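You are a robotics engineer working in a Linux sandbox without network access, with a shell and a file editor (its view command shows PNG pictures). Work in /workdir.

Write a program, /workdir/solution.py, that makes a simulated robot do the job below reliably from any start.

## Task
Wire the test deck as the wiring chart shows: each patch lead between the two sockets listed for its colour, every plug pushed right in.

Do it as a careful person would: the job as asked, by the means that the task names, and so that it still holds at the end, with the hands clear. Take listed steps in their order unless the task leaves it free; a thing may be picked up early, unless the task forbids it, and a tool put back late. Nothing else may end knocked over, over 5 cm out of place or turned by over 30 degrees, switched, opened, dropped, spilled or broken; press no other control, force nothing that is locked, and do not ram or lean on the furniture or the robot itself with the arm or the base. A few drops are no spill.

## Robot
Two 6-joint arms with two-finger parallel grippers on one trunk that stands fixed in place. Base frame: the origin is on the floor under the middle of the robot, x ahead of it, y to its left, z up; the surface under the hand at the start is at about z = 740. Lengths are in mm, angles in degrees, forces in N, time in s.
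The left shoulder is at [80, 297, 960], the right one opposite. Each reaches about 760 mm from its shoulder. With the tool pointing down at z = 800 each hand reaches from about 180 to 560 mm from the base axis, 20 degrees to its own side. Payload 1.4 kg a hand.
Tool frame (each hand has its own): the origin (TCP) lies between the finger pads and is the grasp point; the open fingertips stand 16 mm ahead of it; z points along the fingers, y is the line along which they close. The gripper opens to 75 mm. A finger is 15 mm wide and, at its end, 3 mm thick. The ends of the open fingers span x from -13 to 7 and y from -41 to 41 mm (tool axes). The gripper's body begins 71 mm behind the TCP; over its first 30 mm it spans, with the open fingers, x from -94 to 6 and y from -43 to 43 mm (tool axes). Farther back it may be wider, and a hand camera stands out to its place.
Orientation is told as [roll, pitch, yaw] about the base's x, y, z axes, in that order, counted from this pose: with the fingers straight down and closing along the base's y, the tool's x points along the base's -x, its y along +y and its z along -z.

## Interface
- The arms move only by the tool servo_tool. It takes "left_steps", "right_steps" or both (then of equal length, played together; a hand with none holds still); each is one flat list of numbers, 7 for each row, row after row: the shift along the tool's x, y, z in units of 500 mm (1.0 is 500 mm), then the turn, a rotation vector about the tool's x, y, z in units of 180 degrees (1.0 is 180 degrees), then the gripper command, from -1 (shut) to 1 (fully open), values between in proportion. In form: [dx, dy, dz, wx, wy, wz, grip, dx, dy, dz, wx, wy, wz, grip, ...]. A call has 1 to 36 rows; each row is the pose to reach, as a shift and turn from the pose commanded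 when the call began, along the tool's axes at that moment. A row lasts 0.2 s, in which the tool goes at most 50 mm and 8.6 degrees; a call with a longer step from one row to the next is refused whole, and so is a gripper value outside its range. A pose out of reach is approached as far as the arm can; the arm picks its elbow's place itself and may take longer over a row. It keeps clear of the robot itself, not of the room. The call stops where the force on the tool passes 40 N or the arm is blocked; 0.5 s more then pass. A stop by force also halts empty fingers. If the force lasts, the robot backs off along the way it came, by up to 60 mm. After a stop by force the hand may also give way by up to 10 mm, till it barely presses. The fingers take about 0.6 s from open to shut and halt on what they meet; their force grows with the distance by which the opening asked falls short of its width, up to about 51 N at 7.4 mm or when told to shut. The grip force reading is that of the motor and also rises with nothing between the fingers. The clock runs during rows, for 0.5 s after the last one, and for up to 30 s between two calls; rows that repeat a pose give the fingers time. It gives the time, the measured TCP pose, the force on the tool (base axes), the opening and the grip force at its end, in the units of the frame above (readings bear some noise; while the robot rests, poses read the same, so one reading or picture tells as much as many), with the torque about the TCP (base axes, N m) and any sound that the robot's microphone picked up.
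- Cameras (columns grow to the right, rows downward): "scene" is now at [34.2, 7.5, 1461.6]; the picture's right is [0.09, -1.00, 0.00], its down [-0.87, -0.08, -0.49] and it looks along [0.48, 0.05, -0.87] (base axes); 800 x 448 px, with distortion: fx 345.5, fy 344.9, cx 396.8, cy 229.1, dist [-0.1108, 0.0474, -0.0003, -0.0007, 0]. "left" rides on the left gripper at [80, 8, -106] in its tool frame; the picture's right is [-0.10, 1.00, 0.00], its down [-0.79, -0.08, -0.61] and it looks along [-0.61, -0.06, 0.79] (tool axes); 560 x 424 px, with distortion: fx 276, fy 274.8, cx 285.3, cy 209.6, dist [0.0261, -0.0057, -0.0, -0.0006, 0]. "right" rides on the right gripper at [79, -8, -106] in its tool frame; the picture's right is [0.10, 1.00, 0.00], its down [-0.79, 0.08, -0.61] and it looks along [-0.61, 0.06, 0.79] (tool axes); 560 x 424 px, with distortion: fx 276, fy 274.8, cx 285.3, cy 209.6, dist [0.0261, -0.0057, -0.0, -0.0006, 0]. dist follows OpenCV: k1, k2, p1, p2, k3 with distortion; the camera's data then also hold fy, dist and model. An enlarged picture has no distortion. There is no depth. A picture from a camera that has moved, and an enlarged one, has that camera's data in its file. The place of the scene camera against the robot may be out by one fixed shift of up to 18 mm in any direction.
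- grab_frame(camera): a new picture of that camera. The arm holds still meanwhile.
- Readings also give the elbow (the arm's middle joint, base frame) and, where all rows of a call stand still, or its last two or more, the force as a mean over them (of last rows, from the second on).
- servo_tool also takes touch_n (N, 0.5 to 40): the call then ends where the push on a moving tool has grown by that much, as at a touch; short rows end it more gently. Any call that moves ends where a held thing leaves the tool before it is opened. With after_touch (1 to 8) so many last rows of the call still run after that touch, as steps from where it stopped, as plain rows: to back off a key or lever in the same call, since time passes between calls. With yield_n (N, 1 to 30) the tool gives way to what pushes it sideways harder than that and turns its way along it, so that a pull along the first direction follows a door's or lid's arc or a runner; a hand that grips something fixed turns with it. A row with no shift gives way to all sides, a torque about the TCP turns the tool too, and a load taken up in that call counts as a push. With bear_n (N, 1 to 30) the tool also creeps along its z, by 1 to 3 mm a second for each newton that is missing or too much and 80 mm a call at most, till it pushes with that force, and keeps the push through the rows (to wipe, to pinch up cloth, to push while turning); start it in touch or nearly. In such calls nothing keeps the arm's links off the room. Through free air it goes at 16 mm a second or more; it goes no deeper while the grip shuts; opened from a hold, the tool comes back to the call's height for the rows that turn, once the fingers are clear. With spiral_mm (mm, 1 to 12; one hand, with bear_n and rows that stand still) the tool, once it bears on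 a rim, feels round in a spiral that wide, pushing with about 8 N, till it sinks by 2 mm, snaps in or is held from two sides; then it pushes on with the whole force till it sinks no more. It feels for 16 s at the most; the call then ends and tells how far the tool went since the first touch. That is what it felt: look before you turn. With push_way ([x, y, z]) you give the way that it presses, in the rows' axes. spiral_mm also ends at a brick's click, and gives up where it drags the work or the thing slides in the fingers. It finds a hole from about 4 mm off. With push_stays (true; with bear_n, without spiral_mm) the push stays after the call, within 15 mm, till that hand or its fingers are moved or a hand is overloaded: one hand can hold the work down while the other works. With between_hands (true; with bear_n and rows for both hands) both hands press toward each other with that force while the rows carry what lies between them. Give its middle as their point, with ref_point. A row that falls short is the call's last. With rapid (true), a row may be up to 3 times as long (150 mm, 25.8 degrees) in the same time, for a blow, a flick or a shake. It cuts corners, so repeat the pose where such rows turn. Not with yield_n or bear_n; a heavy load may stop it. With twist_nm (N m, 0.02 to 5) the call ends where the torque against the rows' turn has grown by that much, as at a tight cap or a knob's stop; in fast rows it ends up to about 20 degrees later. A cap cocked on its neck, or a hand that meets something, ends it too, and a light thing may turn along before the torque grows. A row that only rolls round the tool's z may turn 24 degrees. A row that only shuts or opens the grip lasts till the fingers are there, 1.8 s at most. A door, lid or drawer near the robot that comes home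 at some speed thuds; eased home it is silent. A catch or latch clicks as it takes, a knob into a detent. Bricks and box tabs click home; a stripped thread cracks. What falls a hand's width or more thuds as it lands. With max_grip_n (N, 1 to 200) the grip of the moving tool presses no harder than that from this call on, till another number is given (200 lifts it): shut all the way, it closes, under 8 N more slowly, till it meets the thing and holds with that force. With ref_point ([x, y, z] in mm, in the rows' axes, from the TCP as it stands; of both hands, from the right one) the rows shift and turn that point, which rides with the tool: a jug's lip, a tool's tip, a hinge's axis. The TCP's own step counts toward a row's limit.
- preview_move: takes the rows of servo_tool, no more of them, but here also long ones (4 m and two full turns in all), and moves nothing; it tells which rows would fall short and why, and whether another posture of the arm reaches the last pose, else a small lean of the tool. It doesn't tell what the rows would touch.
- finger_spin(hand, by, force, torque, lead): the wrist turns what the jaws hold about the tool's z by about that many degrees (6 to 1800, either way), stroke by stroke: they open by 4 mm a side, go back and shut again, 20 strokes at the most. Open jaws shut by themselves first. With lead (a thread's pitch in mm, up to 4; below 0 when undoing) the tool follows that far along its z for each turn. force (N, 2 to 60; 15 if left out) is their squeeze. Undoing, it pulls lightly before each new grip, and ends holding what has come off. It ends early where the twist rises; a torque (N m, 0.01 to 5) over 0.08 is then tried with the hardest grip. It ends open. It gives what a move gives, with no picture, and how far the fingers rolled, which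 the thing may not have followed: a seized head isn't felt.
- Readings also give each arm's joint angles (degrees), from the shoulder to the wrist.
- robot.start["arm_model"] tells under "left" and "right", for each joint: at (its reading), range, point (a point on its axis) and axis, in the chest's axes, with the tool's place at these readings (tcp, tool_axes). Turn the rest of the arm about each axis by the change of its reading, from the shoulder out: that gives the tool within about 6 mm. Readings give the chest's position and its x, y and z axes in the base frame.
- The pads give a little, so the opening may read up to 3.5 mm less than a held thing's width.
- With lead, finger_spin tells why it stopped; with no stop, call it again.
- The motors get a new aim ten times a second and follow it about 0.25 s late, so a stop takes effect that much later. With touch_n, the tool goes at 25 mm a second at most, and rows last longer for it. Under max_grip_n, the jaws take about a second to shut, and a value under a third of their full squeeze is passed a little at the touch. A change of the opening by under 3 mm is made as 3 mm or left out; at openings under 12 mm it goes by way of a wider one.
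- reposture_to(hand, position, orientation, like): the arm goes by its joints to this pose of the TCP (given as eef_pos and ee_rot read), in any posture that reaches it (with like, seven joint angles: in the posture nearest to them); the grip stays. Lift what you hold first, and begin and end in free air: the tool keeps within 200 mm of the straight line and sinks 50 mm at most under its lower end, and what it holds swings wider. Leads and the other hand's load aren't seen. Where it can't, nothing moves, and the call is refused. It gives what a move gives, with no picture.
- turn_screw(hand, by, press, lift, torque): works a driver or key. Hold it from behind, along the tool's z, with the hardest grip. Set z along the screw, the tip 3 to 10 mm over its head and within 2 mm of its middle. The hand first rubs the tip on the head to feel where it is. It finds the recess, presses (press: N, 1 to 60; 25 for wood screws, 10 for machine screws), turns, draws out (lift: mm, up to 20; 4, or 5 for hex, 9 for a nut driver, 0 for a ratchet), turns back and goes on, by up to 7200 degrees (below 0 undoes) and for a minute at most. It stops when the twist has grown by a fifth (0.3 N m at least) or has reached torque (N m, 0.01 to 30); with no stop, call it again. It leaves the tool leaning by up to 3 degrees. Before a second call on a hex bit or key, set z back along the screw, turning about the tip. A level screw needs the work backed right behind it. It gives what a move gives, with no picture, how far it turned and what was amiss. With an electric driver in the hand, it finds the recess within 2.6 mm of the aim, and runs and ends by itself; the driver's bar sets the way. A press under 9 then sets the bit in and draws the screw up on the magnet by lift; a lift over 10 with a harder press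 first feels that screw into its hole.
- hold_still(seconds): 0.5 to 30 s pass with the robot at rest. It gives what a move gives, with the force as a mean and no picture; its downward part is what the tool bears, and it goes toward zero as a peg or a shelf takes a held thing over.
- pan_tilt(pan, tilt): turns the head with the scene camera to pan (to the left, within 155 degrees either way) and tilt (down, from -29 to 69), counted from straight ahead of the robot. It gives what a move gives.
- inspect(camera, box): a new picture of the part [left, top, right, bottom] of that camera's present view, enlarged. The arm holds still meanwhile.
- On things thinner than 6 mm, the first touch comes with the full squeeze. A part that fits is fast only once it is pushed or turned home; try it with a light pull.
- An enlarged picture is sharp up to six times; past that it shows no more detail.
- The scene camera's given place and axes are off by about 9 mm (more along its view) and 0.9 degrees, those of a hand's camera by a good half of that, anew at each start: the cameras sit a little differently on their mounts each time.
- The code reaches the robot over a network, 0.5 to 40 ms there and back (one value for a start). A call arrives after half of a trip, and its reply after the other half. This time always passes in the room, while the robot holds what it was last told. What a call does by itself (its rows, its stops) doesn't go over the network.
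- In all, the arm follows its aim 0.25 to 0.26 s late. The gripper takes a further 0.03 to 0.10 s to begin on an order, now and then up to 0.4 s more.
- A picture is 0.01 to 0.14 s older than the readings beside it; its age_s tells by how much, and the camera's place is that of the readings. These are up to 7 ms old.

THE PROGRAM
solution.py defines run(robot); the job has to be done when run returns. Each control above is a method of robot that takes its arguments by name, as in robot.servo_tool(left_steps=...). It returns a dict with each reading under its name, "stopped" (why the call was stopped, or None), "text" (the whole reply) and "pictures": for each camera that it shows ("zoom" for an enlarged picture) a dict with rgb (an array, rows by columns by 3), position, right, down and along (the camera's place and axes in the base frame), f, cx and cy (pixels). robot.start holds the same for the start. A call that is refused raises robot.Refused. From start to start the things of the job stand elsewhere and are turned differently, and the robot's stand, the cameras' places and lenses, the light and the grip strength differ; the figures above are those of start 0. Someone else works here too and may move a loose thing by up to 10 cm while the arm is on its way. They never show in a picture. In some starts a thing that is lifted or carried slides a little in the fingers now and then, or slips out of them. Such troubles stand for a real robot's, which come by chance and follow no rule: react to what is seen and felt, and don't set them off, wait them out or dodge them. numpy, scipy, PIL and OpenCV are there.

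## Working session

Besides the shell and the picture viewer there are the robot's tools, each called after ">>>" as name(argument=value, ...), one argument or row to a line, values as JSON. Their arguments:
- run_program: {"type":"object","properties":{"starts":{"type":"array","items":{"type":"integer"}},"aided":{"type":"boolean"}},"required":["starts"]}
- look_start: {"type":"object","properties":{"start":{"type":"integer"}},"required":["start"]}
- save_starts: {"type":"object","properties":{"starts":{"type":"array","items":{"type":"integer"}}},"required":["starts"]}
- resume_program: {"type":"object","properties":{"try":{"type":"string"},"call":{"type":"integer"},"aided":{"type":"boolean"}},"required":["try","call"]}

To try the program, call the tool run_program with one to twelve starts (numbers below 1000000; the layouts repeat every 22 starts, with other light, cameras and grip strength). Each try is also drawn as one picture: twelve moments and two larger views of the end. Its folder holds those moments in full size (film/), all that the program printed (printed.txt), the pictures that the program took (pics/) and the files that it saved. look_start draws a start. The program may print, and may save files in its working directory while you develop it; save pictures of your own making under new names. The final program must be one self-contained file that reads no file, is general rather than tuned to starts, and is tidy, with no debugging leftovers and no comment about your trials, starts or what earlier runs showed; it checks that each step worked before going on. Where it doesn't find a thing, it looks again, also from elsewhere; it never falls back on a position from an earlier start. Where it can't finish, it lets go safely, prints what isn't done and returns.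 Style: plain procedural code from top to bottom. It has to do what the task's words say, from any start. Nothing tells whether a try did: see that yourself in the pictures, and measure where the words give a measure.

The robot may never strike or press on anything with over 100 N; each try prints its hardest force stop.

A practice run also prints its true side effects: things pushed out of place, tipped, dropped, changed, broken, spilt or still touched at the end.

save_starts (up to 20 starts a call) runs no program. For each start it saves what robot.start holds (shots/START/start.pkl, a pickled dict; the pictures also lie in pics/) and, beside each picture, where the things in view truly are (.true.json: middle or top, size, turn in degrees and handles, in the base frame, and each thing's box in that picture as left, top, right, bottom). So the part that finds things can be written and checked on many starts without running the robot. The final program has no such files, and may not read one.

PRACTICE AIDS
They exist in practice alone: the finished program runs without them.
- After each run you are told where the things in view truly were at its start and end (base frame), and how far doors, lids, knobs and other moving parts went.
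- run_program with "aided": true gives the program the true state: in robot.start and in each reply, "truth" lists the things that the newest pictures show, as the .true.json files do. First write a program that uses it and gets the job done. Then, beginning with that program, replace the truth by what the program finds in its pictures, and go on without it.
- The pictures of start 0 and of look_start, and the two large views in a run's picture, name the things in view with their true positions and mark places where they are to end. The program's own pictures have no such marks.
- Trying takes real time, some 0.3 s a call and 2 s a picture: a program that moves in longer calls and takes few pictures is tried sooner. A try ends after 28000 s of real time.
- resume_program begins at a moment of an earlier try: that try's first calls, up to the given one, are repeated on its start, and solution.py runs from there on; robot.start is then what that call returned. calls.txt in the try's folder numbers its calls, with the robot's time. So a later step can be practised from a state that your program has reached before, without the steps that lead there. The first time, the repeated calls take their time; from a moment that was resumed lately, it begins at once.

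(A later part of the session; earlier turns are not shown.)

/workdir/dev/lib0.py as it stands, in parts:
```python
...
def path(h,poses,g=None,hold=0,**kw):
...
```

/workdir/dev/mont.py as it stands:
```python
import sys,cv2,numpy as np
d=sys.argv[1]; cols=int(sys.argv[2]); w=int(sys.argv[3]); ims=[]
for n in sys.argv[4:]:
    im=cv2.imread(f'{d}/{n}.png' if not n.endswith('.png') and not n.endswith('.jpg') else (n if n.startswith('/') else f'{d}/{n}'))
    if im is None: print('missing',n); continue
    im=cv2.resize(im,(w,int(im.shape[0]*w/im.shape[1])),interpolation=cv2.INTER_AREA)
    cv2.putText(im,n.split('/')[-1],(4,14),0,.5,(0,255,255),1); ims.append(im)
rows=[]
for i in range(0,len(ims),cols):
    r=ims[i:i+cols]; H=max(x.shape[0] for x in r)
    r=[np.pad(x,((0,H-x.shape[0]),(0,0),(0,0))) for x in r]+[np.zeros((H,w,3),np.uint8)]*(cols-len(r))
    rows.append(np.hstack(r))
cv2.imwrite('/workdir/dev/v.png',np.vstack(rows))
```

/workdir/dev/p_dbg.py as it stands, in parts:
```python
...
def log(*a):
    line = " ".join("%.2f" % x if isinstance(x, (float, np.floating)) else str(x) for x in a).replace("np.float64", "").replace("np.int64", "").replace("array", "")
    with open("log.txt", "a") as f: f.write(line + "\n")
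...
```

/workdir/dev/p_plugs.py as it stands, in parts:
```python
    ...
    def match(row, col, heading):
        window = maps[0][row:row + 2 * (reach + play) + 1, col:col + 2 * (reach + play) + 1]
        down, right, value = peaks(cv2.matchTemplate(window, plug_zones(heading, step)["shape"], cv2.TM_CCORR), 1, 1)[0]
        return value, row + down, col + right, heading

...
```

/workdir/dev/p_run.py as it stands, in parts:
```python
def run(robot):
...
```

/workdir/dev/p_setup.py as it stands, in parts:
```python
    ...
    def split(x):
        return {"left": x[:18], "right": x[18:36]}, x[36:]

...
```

```bash
cd /workdir && python3 dev/mont.py runs/037_start56 2 700 f_0535_white.jpg pics/590_zoom.png f_0592_white.jpg pics/673_zoom.png f_0613_white.jpg $(cd runs/037_start56; ls o_06*white.jpg); ls runs/037_start56 | grep white; grep -E "^#(59[4-9]|60[0-9]|61[0-9]|62[0-9]|63[0-9]|64[0-9]) " runs/037_start56/trace.txt | cut -c1-220
```

```text
f_0513_white.jpg
f_0535_white.jpg
f_0547_white.jpg
f_0559_white.jpg
f_0571_white.jpg
f_0592_white.jpg
f_0613_white.jpg
f_0630_white.jpg
o_0649_white.jpg
st_white_509.pkl
st_white_531.pkl
st_white_543.pkl
st_white_555.pkl
st_white_567.pkl
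st_white_588.pkl
st_white_609.pkl
st_white_626.pkl
#594 t905.0 r1332 r n18 pick p[ 306.1 -294.9  827.8] e[ -0.   -0.5 109.5] F[0.3 1.5 0.4] op39.5 gf0   
#594 t905.0 r1332 l n18 pick p[328.8 388.9 979.2] e[-0.1  0.4 -0.2] F[-0.5 -0.1 -1.1] op23.8 gf0   
#596 t906.4 r1333 r n4 pick p[ 295.3 -285.9  786.9] e[  0.5  -0.2 116.6] F[ 0.9 -0.1  1. ] op39.5 gf0   
#598 t907.5 r1334 r n2 pick p[ 294.5 -284.8  768.6] e[  0.1   0.  116.7] F[-0.9 -0.7  0.7] op23.6 gf0   
#599 t910.0 r1335 r n10 settle p[ 296.9 -286.1  768.1] e[ -0.3   0.2 116. ] F[-1.3 -0.5  0.1] op23.6 gf0   
#600 t912.1 r1338 r n8 pick p[ 297.6 -285.7  766.6] e[  1.    1.  115.9] F[-3.6  3.5 19.4] op23.8 gf1   
#601 t913.4 r1340 r n3 set_grip p[ 293.5 -288.   766.5] e[  1.9   1.2 115.7] F[-1.9  2.6 15.1] op10.4 gf55 {'max_grip_n': 200}  
#602 t914.5 r1342 r n3 pick p[ 302.1 -282.4  797.6] e[ -1.   -0.3 116.2] F[ 0.1  0.2 -2.3] op10.4 gf55   
#603 t916.2 r1344 r n6 rise p[ 304.4 -282.8  901. ] e[ -0.6  -0.2 104.6] F[ 0.  -0.8 -2.1] op10.4 gf55   
#604 t924.0 r1358 r n36 lay_out p[ 252.2  117.7 1088.6] e[ 27.1 -11.8  -3. ] F[-2.7 -3.9 -2.4] op10.4 gf56   
#605 t926.1 r1361 r n8 lay_out p[ 251.8  117.9 1088.7] e[ 27.1 -11.9  -2.9] F[-1.8 -2.4 -2.4] op10.4 gf55   
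#606 t930.6 r1369 r n20 lay_out p[ 260.5 -147.7  929. ] e[ 0.3 -0.7 -0.3] F[1.8 0.9 1.4] op10.4 gf55   
#607 t935.3 r1378 r n21 put_down p[ 297.7 -285.   766.6] e[ 0.3 -0.4 89.8] F[ 1.3  0.9 -1.2] op10.4 gf55   
#608 t936.6 r1379 r n3 set_grip p[ 299.  -285.8  767.3] e[ 0.1 -0.5 89.7] F[-0.2  0.8 -0.4] op23.6 gf0   
#609 t939.2 r1381 r n10 rise p[ 294.4 -283.6  950.8] e[-0.2 -0.1 90. ] F[-0.5 -1.  -0.6] op23.6 gf0   
#610 t942.3 r1382 l n13 front_views p[330.4 390.2 982.1] e[ 0.  -0.6 -0.1] F[1.4 0.6 0.7] op23.8 gf0   
#610 t942.3 r1382 r n13 front_views p[ 332.9 -390.4  979.9] e[-0.2  0.3 -0.2] F[-2.3  0.6 -2.3] op23.6 gf0   
#615 t946.6 r1387 r n16 pick p[ 308.2 -281.9  826.4] e[ 0.1 -0.8 86.1] F[ 0.6 -1.1  1.6] op39.5 gf0   
#615 t946.6 r1387 l n16 pick p[328.1 388.6 980.5] e[0.  0.3 0.3] F[0.2 0.4 0.1] op23.8 gf0   
#617 t947.8 r1389 r n3 pick p[ 298.5 -281.   786.7] e[ 0.3 -0.1 91.7] F[ 0.2 -0.4  1.1] op39.5 gf0   
#619 t948.9 r1390 r n2 pick p[ 297.8 -279.8  767.5] e[ 0.6  0.4 92.3] F[ 1.1 -0.2  0.4] op23.6 gf0   
#620 t951.4 r1391 r n10 settle p[ 298.5 -281.1  769. ] e[ 0.3  0.2 91.9] F[ 1.4 -0.5  1.1] op23.6 gf0   
#621 t953.5 r1392 r n8 pick p[ 299.9 -279.9  755.9] e[ 0.5  0.2 92.1] F[-0.8  0.5  0.9] op23.6 gf0  stopped in row 8 (right hand): the force on the tool passed its limit at 40 N (the readings are from after the 
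#622 t954.6 r1393 l n3 set_grip p[328.1 388.6 980.3] e[0.  0.3 0.3] F[-0.1  0.4 -0.8] op23.8 gf0   
#623 t955.6 r1393 l n2 let_go p[332.6 390.1 983. ] e[-0.2 -0.8  0.3] F[-2.  -1.3 -1.7] op23.8 gf0   
#624 t956.7 r1394 r n3 set_grip p[ 299.9 -280.   755.9] e[ 0.5  0.2 92.1] F[ 0.4 -0.1 -0.1] op23.6 gf0   
#625 t959.4 r1395 r n11 rise p[ 299.8 -277.7  969.3] e[-0.1 -0.1 92.4] F[ 0.5 -1.2 -0.7] op23.6 gf0   
#626 t962.7 r1397 r n14 let_go p[ 329.6 -391.4  979.8] e[-0.3  0.4 -0.2] F[-2.1  1.2 -1.2] op23.6 gf0   
#627 t963.6 r1398 l n2 front_views p[330.3 388.7 980.3] e[-0.2 -0.2 -0.1] F[1.1 0.7 0.4] op23.8 gf0   
#627 t963.6 r1398 r n2 front_views p[ 330.3 -389.5  979.9] e[0.2 0.1 0.2] F[1.2 0.2 0.5] op23.6 gf0   
#632 t967.7 r1402 r n15 pick p[ 305.5 -280.1  826.9] e[-0.1  6.3 85.8] F[-0.3 -1.2  0.8] op39.5 gf0   
#632 t967.7 r1402 l n15 pick p[329.2 390.8 980.6] e[-0.  0. -0.] F[-1.4 -0.8  0.2] op23.8 gf0   
#634 t969.1 r1403 r n4 pick p[ 299.4 -278.   785.6] e[ 0.2  6.  92.1] F[0.6 0.  0.8] op39.5 gf0   
#636 t970.2 r1405 r n2 pick p[ 298.1 -279.4  766.8] e[ 0.3  6.4 92. ] F[-0.2  0.8  0.8] op23.6 gf0   
#637 t972.7 r1406 r n10 settle p[ 299.9 -277.6  768.5] e[ 0.2  6.2 92. ] F[ 0.1 -0.2  0.7] op23.6 gf0   
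#638 t974.8 r1407 r n8 pick p[ 300.6 -280.4  756.7] e[ 0.2  6.4 92. ] F[-1.3  1.5  3.3] op23.4 gf0   
#639 t976.1 r1408 r n3 set_grip p[ 301.  -280.5  756.7] e[ 0.2  6.4 92. ] F[-1.4  1.3  1. ] op10.8 gf54 {'max_grip_n': 200}  
#640 t977.5 r1411 r n4 pick p[ 301.6 -277.8  797.9] e[-0.2  5.9 92.2] F[ 0.8  0.  -2.1] op10.6 gf55   
#641 t979.2 r1414 r n6 rise p[ 299.9 -276.4  902.1] e[-0.3  0.1 92.1] F[-0.1  0.5 -1.3] op10.6 gf56   
#642 t986.9 r1428 r n36 lay_out p[ 253.3  114.6 1088. ] e[ 27.3 -12.   -2.5] F[-1.  -2.4 -1.2] op10.6 gf55   
#643 t988.4 r1430 r n5 lay_out p[ 253.3  114.6 1088. ] e[ 27.3 -12.   -2.5] F[-0.9 -1.2 -1.5] op10.6 gf55   
#644 t992.9 r1438 r n20 lay_out p[ 254.9 -147.1  931.4] e[ 0.5 -0.8 -0.3] F[1.4 1.3 1. ] op10.6 gf56   
#645 t997.7 r1446 r n21 put_down p[ 295.8 -281.5  764.6] e[ 0.3 -0.4 89.9] F[ 0.6  2.1 -2.2] op10.6 gf55   
#646 t999.0 r1447 r n3 set_grip p[ 295.7 -282.1  764.4] e[ 0.4 -0.4 89.8] F[ 0.6  1.3 -0.2] op23.6 gf0   
#647 t1001.5 r1448 r n10 rise p[ 296.5 -282.7  951.6] e[-0.4 -0.6 89.9] F[ 0.  -0.6 -0.9] op23.6 gf0   
#648 t1004.8 r1450 l n13 empty_sockets p[330.1 389.9 978.9] e[-0.1 -0.1  0.2] F[-0.3  0.1  0.6] op23.8 gf0   
#648 t1004.8 r1450 r n13 empty_sockets p[ 330.6 -393.6  980.8] e[-0.2  0.  -0. ] F[ 0.  -0.1 -0.8] op23.6 gf0   
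```

View /workdir/dev/v.png

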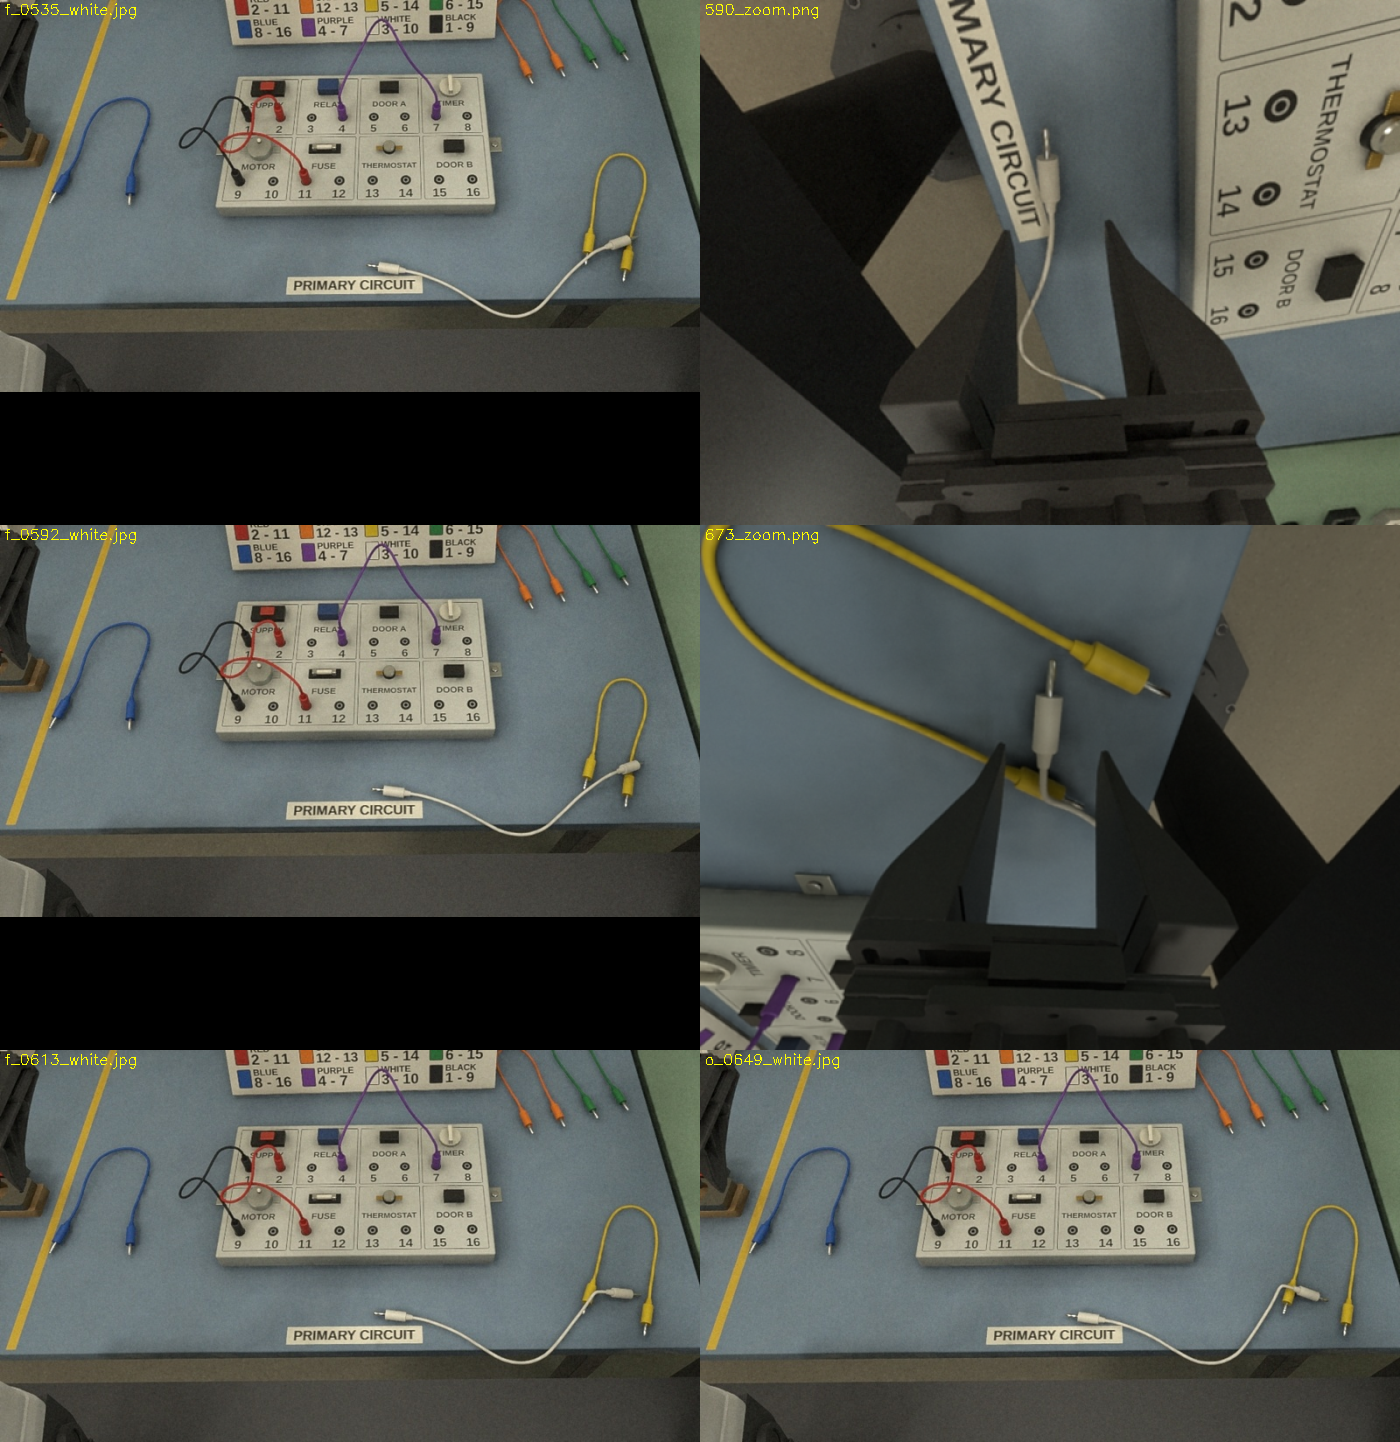

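```bash
cd /workdir && python3 - <<'E'
import glob,re
for d in sorted(glob.glob('runs/037*')):
    L=[l for l in open(d+'/log.txt') if re.match(r'[a-z]+ t=|SETBACK',l)]
    for a,b in zip(L,L[1:]):
        m=re.match(r'(\w+) t=\d+ #(\d+) (\w+) (-?\d+) (\S+) (\w+) (\w+) (\w+) cost',a)
        if m and m[7]=='False' and not b.startswith('SETB'):
            print(d[-2:],m[1],m[3],'lean',m[4],'back',m[6],m[8],'->',' '.join(b.split()[2:4]),b[b.find('['):].strip())
E
```

```text
53 purple left lean 6 back False find_plugs -> #522 right [-143.6   25. ] 268
53 blue left lean 0 back False find_plugs -> #647 right [-153.5   20.9] 284
54 purple left lean 24 back False find_plugs -> #124 left [-110.8   77.2] 78
54 white right lean 0 back False find_plugs -> #505 left [-148.8  -46.4] 70
54 blue left lean 0 back False find_plugs -> #638 right [-152.   -93.5] 276
54 yellow right lean 0 back False find_plugs -> #885 left [-145.8  -41.4] 80
54 orange right lean 6 back False find_plugs -> #1016 left [-155.8  -41.5] 78
55 white right lean 0 back False find_plugs -> #617 right [-133.4 -377.9] 262
55 white right lean 0 back False find_plugs -> #638 left [-165.2  -88.7] 76
55 green right lean 6 back False find_plugs -> #884 left [-129.2  -87.1] 102
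55 yellow right lean 0 back False find_plugs -> #1012 left [-171.4  -79.8] 86
55 orange right lean 18 back False find_plugs -> #1159 left [-150.5  -70.5] 94
56 white right lean 0 back False find_plugs -> #536 left [-159.2  -42.6] 84
56 white right lean 0 back False find_plugs -> #593 right [-129.4 -353. ] 290
56 white right lean 0 back False find_plugs -> #614 right [-130.2 -342. ] 266
56 white right lean -6 back False find_plugs -> #659 right [-158.6 -368.6] 160
56 blue left lean 0 back False find_plugs -> #795 left [-127.6  216. ] 106
56 blue left lean 6 back False find_plugs -> #816 right [-114.5  -66.2] 298
56 orange right lean 18 back False find_plugs -> #1096 left [-145.8  -19.8] 86
57 purple left lean 18 back False find_plugs -> #95 right [-133.8  -17.1] 266
57 white right lean 0 back False find_plugs -> #457 left [-163.1   26.7] 84
57 blue left lean 0 back False find_plugs -> #709 left [-133.2  291.9] 98
57 blue left lean 0 back False find_plugs -> #730 right [-144.8   -9.2] 278
60 purple left lean 0 back False find_plugs -> #95 right [-166.1   60.7] 278
60 blue left lean 0 back False find_plugs -> #704 right [-178.1   60.9] 278
61 black right lean 0 back False find_plugs -> #279 left [-142.9  -41.3] 80
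61 white right lean 0 back False find_plugs -> #507 left [-165.9  -48.4] 82
61 blue left lean 0 back False find_plugs -> #891 right [-150.6  -94.3] 276
61 orange right lean 18 back False find_plugs -> #1023 left [-194.6  -86.6] 138
63 purple left lean 24 back False find_plugs -> #124 left [-145.2   44.5] 90
63 black left lean 30 back False find_plugs -> #393 left [-127.7 -266.4] 220
63 white right lean 0 back False find_plugs -> #568 left [-105.3 -136.3] 46
63 green right lean 12 back False find_plugs -> #704 left [-133.5  -96.4] 102
63 yellow right lean 0 back False find_plugs -> #858 left [-153.5 -104.5] 80
63 blue left lean 0 back False find_plugs -> #992 right [-154.3 -140.5] 276
63 orange right lean 18 back False find_plugs -> #1131 left [-132.6  -86.4] 96
68 white right lean 0 back False find_plugs -> #809 left [-154.3  -41.6] 64
68 blue left lean 0 back False find_plugs -> #990 right [-166.2  -82.7] 282
68 orange right lean 0 back False find_plugs -> #1385 left [-146.3  -54.6] 88
69 blue left lean 0 back False find_plugs -> #563 right [-111.  -55.] 322
69 orange right lean 0 back False find_plugs -> #936 left [-131.  -53.] 86
71 purple left lean 24 back False find_plugs -> #95 right [-141.3  -59.8] 262
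71 white right lean 0 back False find_plugs -> #432 left [-158.4    0.1] 82
71 blue left lean 0 back False find_plugs -> #567 right [-134.3  -32.8] 284
72 purple left lean 12 back False find_plugs -> #445 right [-162.9   33.5] 274
72 blue left lean 0 back False find_plugs -> #581 right [-156.    39.5] 284
```

```bash
cd /workdir && cat > dev/pc.py <<'E'
import os,sys; os.chdir('/workdir')
import glob,subprocess
def zooms(d): return sorted(glob.glob(d+'/pics/*_zoom.png'),key=lambda f:int(os.path.basename(f).split('_')[0]))
def by_call(d):
    calls=[int(l.split()[0]) for l in open(d+'/calls.txt') if l.split()[-1]=='inspect']
    return dict(zip(calls,zooms(d)))
cols,w=sys.argv[1:3]; fs=[]
for a in sys.argv[3:]:
    if ':' in a: r,a=a.split(':'); d='runs/%s_start%s'%tuple(r.split('/')); b=by_call(d)
    if a.isdigit():
        k=max(c for c in b if c<=int(a)); fs.append('/workdir/'+b[k]); print(a,k,os.path.basename(b[k]),end='; ')
    else: fs+=['/workdir/'+f for f in sorted(glob.glob(d+'/'+a+'*.jpg'))]
subprocess.run(['python3','dev/mont.py','.',cols,w]+fs)
E
python3 dev/pc.py 3 560 037/60:f_0284 289 f_0321 f_0464 469 487 037/69:f_0984 989 1007; grep -A5 -E "#(285|304|322|465|483|501) " runs/037_start60/log.txt | cut -c1-130; grep -A5 -E "#(985|1003|1021) " runs/037_start69/log.txt | cut -c1-130
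```

```text
289 289 329_zoom.png; 469 469 517_zoom.png; 487 487 536_zoom.png; 989 989 1053_zoom.png; 1007 1007 1071_zoom.png; black t=440 #285 left 0 0 False True find_plugs cost 12.94 [-74.6 231.4] 182
   plugs black 0.79 293,157 w178 c0.23 | 0.24 348,109 w154 c0.15 | 0.22 302,109 w184 c0.02
   plugs black 0.70 295,156 w178 c0.27
   down [ 0.9 -0.2 -8.1]
   grip 9.60 56.80
SETBACK black #294 a move was stopped
--
black t=461 #304 left -6 0 False True find_plugs cost 37.89 [-74.5 233.4] 178
   plugs black 0.67 296,159 w176 c0.25 | 0.24 332,112 w6 c0.04 | 0.23 302,108 w186 c0.02
   plugs black 0.61 294,159 w176 c0.23
   down [ -2.1  -0.9 -11.4]
   grip 0.00 43.60
SETBACK black #312 its plug isn't between the fingers
--
black t=482 #322 left 6 0 False True find_plugs cost 59.07 [-76.6 231.4] 184
   plugs black 0.77 292,157 w182 c0.20 | 0.33 366,200 w22 c0.14 | 0.24 332,114 w12 c0.01
   plugs black 0.66 290,158 w188 c0.12 | 0.15 339,194 w28 c0.21
   down [-0.3 -0.7  0.1]
   grip 15.40 56.70
SETBACK black #330 its plug isn't between the fingers
--
red t=707 #465 left -6 0 False True find_plugs cost 15.81 [-137.9  142.3] 196
   plugs red 0.92 232,65 w194 c0.00 | 0.23 281,69 w146 c0.09
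   plugs red 0.94 232,64 w194 c0.00 | 0.18 270,69 w6 c0.14
   down [  1.3  -0.4 -10.9]
   grip 0.00 44.00
SETBACK red #473 its plug isn't between the fingers
--
red t=729 #483 left -12 -15 False True find_plugs cost 49.79 [-139.   137.3] 200
   plugs red 0.88 231,60 w200 c0.00 | 0.24 288,58 w336 c0.11
   plugs red 0.92 231,58 w200 c0.01 | 0.09 276,62 w136 c0.31
   down [  0.8   0.3 -12.7]
   grip 0.00 38.90
SETBACK red #491 its plug isn't between the fingers
--
red t=751 #501 left -6 0 False True find_plugs cost 72.93 [-140.   134.4] 200
   plugs red 0.90 231,57 w200 c0.00 | 0.23 274,65 w152 c0.11
   plugs red 0.93 231,56 w198 c0.00 | 0.18 280,62 w0 c0.24
   down [ 0.7 -0.6 -9.8]
   grip 0.00 44.10
SETBACK red #509 its plug isn't between the fingers
orange t=1630 #985 left 0 0 False True find_plugs cost 1.46 [-136.  197.] 142
   plugs orange 0.91 305,254 w142 c0.00 | 0.15 357,218 w152 c0.06
   plugs orange 0.95 300,254 w140 c0.00 | 0.20 350,221 w336 c0.19
   down [ 0.  -0.1 -0.3]
   grip 0.00 39.70
SETBACK orange #993 its plug isn't between the fingers
--
orange t=1651 #1003 left 12 0 False True find_plugs cost 8.62 [-125.  149.] 148
   plugs orange 0.94 316,205 w140 c0.00 | 0.24 356,174 w170 c0.09
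   plugs orange 0.97 309,204 w140 c0.04 | 0.09 357,169 w176 c0.14
   down [ 1.2  0.5 -0.5]
   grip 4.40 51.60
SETBACK orange #1011 its plug isn't between the fingers
```

View /workdir/dev/v.png

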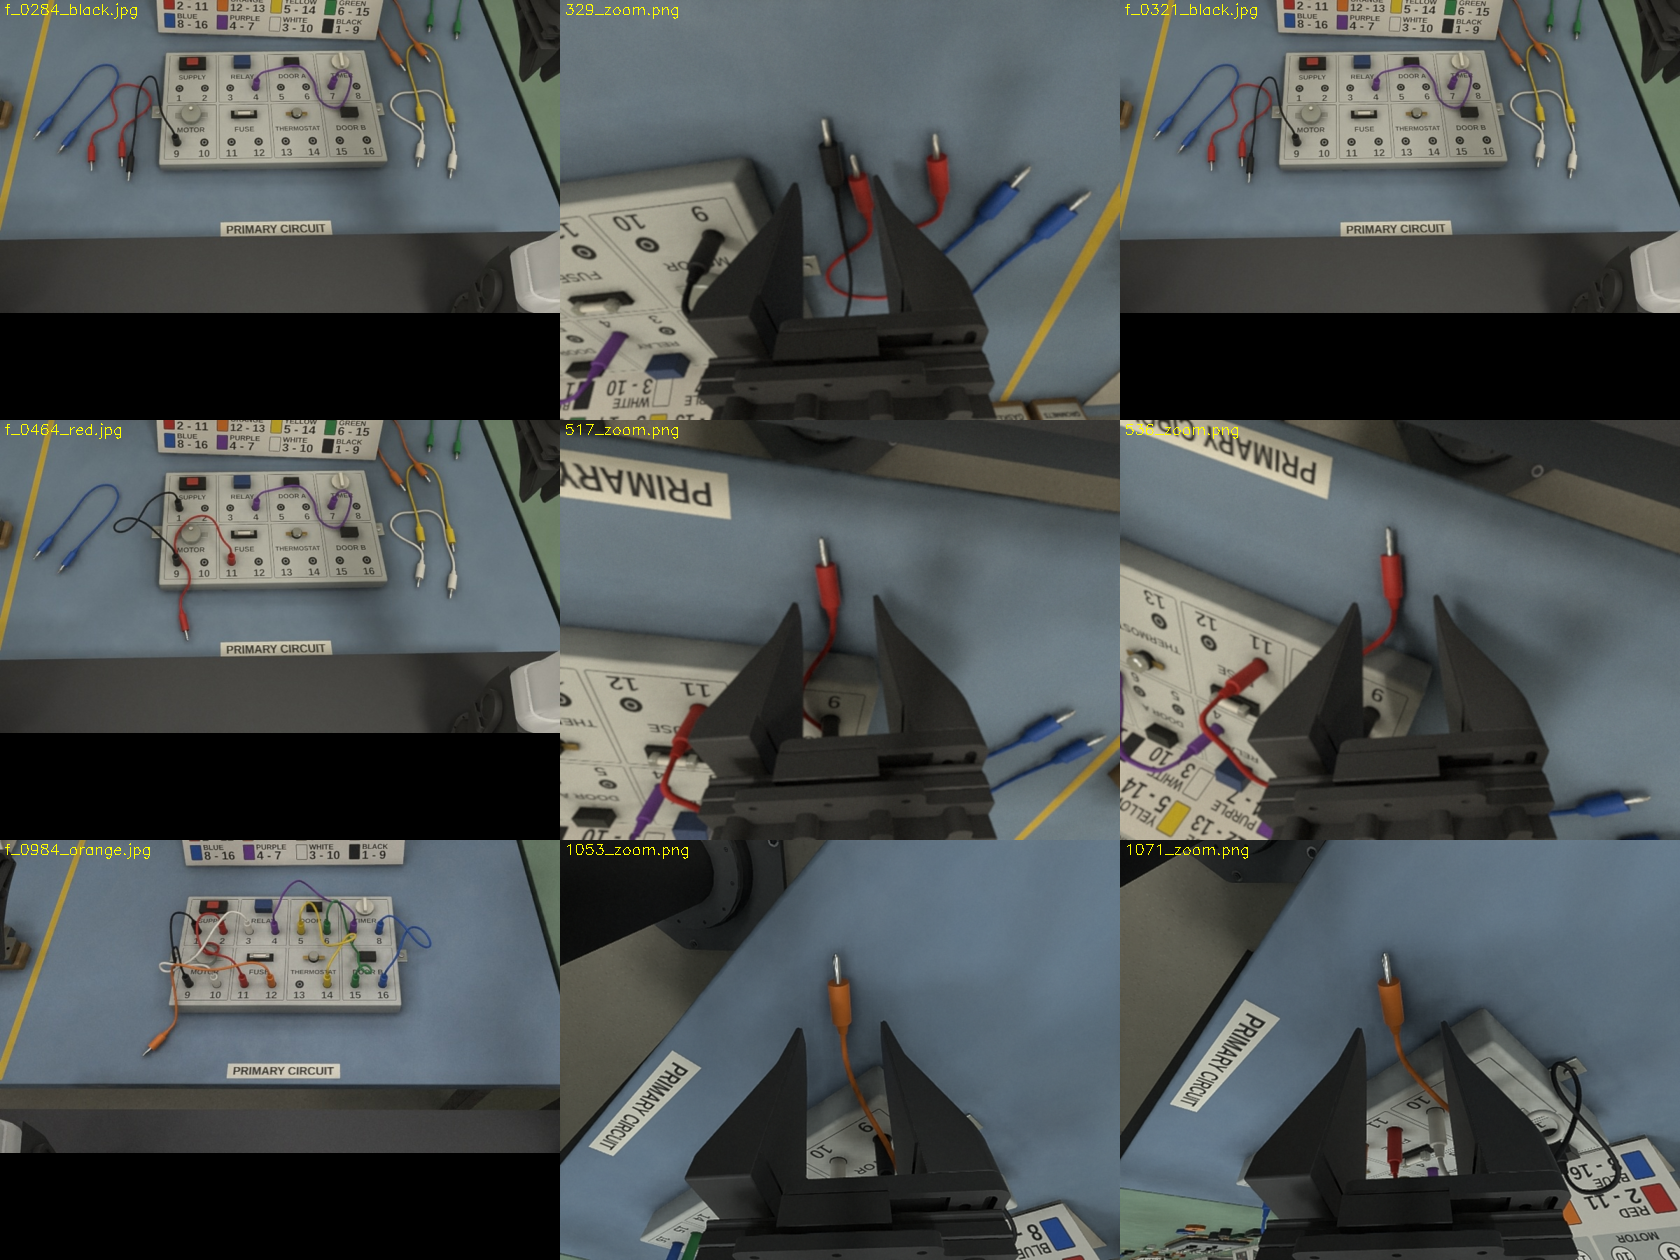

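```bash
cd /workdir && grep -E "^#(29[1-5]|47[0-3]|489|49[01]|50[7-9]|52[4-8]) " runs/037_start60/trace.txt | cut -c1-260; grep -A4 -E "#519 " runs/037_start60/log.txt | cut -c1-130; echo; grep -E "^#(28[9]|29[0-3]) " runs/037_start63/trace.txt | cut -c1-260; grep -E "^#(17[5-9]|18[0-6]) " runs/037_start55/trace.txt | cut -c1-220;  grep -E "^#(209|21[0-5]) " runs/037_start56/trace.txt | cut -c1-220; grep -E "^#(26[6-9]|270) " runs/037_start68/trace.txt | cut -c1-220
```

```text
#291 t448.4 r632 l n10 settle p[295.3 157.3 768.9] e[ 0.2  0.2 -2.2] F[0.  0.6 0.4] op23.8 gf0   
#292 t450.5 r634 l n8 pick p[296.3 156.4 764.1] e[ 0.3  0.3 -2. ] F[-0.5  0.8  5.8] op23.8 gf0   
#293 t451.8 r636 l n3 set_grip p[297.2 156.3 763.2] e[-0.  -0.  -1.9] F[-1.1  0.7  6.1] op9.6 gf57 {'max_grip_n': 200}  
#294 t452.7 r637 l n3 pick p[295.8 157.6 796.3] e[ 0.3  0.7 -2. ] F[-1.3  0.8 -1.9] op0.0 gf44  stopped in row 3 (left hand): the held thing left the tool; the commanded pose is now the measured one 
#295 t453.9 r638 r n3 set_grip p[ 329.9 -388.6  980. ] e[ 0.3  0.1 -0. ] F[-0.2  0.7 -0.1] op23.5 gf0   
#470 t714.0 r1045 l n2 pick p[233.3  65.1 769. ] e[ 0.1  6.1 13.7] F[1.7 1.  2.1] op23.8 gf0   
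#471 t716.6 r1051 l n10 settle p[234.7  66.6 769.8] e[ 0.3  6.1 14.1] F[0.8 0.3 0. ] op23.8 gf0   
#472 t718.7 r1056 l n8 pick p[235.1  64.4 767.3] e[ 0.3  6.1 13.9] F[-1.9  2.9 10. ] op23.5 gf0   
#473 t720.1 r1058 l n3 set_grip p[238.9  56.  768.7] e[-2.1  6.3 13.7] F[-0.1  1.   7.9] op0.0 gf44 {'max_grip_n': 200}  
#489 t738.4 r1083 l n10 settle p[234.4  68.9 769.5] e[-14.7  12.   20.1] F[-0.2  1.  -0.5] op23.8 gf0   
#490 t740.5 r1087 l n8 pick p[234.2  67.  769.5] e[-14.8  12.3  20.5] F[-5.4 10.1 15.5] op23.5 gf0   
#491 t741.9 r1090 l n3 set_grip p[238.7  57.6 768. ] e[-17.2  12.2  19.5] F[-0.6  1.1  6.5] op0.0 gf39 {'max_grip_n': 200}  
#507 t760.6 r1114 l n10 settle p[233.5  58.2 768.9] e[ 0.3  6.2 17.8] F[-0.1  1.2  0.1] op24.1 gf0   
#508 t762.8 r1119 l n8 pick p[234.1  56.9 766.2] e[-0.1  6.4 17.7] F[-0.7  1.4  7.5] op23.8 gf0   
#509 t764.3 r1123 l n3 set_grip p[239.2  48.5 768.4] e[-2.5  5.9 17.4] F[-0.2 -0.5  5.4] op0.0 gf44 {'max_grip_n': 200}  
#524 t779.9 r1142 l n2 pick p[227.9  52.5 767.7] e[ 0.4 -0.1 48.8] F[ 0.1 -0.7  0.8] op29.9 gf0   
#525 t782.5 r1143 l n10 settle p[229.   53.5 768.6] e[ 0.5 -0.2 48.8] F[-0.4 -0.2  0.4] op29.9 gf0   
#526 t784.6 r1145 l n8 pick p[233.1  49.8 757.6] e[-0.1 -0.2 48.9] F[-0.4 -0.9  3.1] op29.9 gf0   
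#527 t785.9 r1147 l n3 set_grip p[231.8  50.3 757.5] e[ 0.1  0.  48.9] F[-0.6 -0.4  2.2] op10.7 gf58 {'max_grip_n': 200}  
#528 t787.1 r1149 l n3 pick p[233.6  48.4 797.1] e[-0.3 -0.1 49. ] F[ 0.9  0.5 -0.5] op10.4 gf57   
red t=773 #519 left 0 0a25 False True find_plugs cost 64.70 [-142.1  126.4] 206
   plugs red 0.89 230,50 w204 c0.00 | 0.15 269,61 w12 c0.01
   plugs red 0.96 230,49 w204 c0.00 | 0.08 262,61 w166 c0.36
   down [-0.6 -2.2 -1.6]
   grip 10.70 57.60

#289 t417.0 r570 l n10 settle p[353.9 302.7 768.4] e[ -0.1  -5.8 -39.9] F[-0.5  0.4  0. ] op23.5 gf0   
#290 t419.1 r572 l n8 pick p[354.8 304.8 756.7] e[ -0.1  -6.  -40. ] F[-0.5 -0.4  2.1] op23.5 gf0   
#291 t420.4 r574 l n3 set_grip p[355.4 304.6 756.8] e[  0.   -6.1 -40. ] F[1.3 0.6 0.9] op10.9 gf60 {'max_grip_n': 200}  
#292 t421.8 r576 l n4 pick p[354.  304.4 798.1] e[  0.1  -6.2 -40.1] F[-0.6  0.3 -0.7] op0.0 gf46  stopped in row 4 (left hand): the held thing left the tool; the commanded pose is now the measured one 
#293 t422.9 r577 r n3 set_grip p[ 329.1 -389.9  980. ] e[ 0.2  0.2 -0.1] F[-0.4  0.6 -0.1] op23.5 gf0   
#175 t269.1 r397 l n35 find_hole p[442.5 -14.  820.8] e[ -1.  -11.8  40. ] F[-3.   1.4  0. ] op10.5 gf55   
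#176 t271.8 r402 l n11 push_home p[442.9 -14.4 818.5] e[ -1.  -11.8  40. ] F[-0.4 -0.1 12.6] op10.5 gf55 {'bear_n': 14, 'ref_point': [1.8833664354589024, 1.1000000000000003, 40.741586402625444]}  
#178 t274.6 r408 l n11 push_home p[442.4 -14.4 820. ] e[ -1.  -11.8  39.9] F[-3.   1.8  3.5] op10.5 gf55 {'bear_n': 2, 'ref_point': [1.8833664354589024, 1.1000000000000003, 40.741586402625444]}  
#179 t275.7 r410 l n3 insert p[445.7 -11.4 821.4] e[  1.4 -12.2  40. ] F[-3.8  2.6 -0.3] op10.5 gf55   
#182 t276.9 r413 l n2 insert p[462.  -24.3 837.4] e[  1.8 -13.3  40. ] F[-6.7  5.4  2.6] op10.5 gf55   
#183 t279.5 r418 l n10 settle p[473.3 -33.5 820.7] e[ -0.4 -14.6  38.8] F[-27.5  22.    5.3] op10.9 gf55   
#184 t280.2 r419 l n10 settle p[468.9 -30.  813.6] e[  1.3 -14.1  39.2] F[ 2.  -0.7  2.5] op10.9 gf55    SHORT row 1 (row 1: joint 4 at its end (1 is at the shoulder); short by 19.0 mm and 5.0 degrees)
#185 t281.0 r421 l n10 settle p[446.7 -16.3 811.8] e[  6.6 -12.1  39.4] F[ 1.4 -0.1  0.9] op10.5 gf55    SHORT row 1 (row 1: joint 4 at its end (1 is at the shoulder); short by 16.0 mm and 4.0 degrees)
#186 t282.1 r423 r n3 set_grip p[ 329.5 -390.6  983.1] e[-0.1 -0.2  0.1] F[ 1.5 -0.4  0.3] op23.8 gf0   
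#211 t285.8 r418 l n2 insert p[478.4 -54.4 829.2] e[ -0.5 -26.5   9.9] F[-4.1  4.7  0. ] op10.4 gf55   
#212 t288.3 r422 l n10 settle p[476.6 -56.4 826.9] e[ -0.3 -26.4  10.1] F[-3.1  2.7  0.6] op10.4 gf55   
#213 t290.8 r426 l n10 settle p[475.7 -53.8 822. ] e[  0.1 -26.    9.7] F[-0.3  0.6 -0.3] op10.4 gf55   
#214 t293.3 r431 l n10 settle p[476.9 -56.4 831. ] e[ -0.4 -26.1  10. ] F[ 0.9 -2.1  0. ] op10.4 gf55   
#215 t294.4 r433 r n3 set_grip p[ 329.8 -388.3  978.5] e[ 0.2 -0.1 -0. ] F[ 2.2 -0.6  0.7] op23.9 gf0   
#267 t405.1 r634 l n2 pick p[223.4 166.6 782.6] e[ -15.5  -18.4 -148.8] F[0.1 0.4 0.2] op30.4 gf0    SHORT  can: row 1 (row 1: the arm would meet the robot's body; short by 16.0 mm and 2.0 degrees)
#268 t405.9 r635 l n10 settle p[223.4 166.6 782.6] e[ -15.5  -18.4 -148.8] F[-0.3  0.   0.4] op30.4 gf0    SHORT m can: row 1 (row 1: the arm would meet the robot's body; short by 9.0 mm and 2.0 degrees)
#269 t406.6 r635 l n10 settle p[223.4 166.6 782.6] e[ -15.5  -18.4 -148.8] F[-0.6  0.9  1.1] op30.4 gf0    SHORT  can: row 1 (row 1: the arm would meet the robot's body; short by 12.0 mm and 2.0 degrees)
#270 t407.3 r635 l n10 settle p[223.4 166.6 782.6] e[ -15.5  -18.4 -148.8] F[-0.2  1.   0.8] op30.4 gf0    SHORT  can: row 1 (row 1: the arm would meet the robot's body; short by 12.0 mm and 2.0 degrees)
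```

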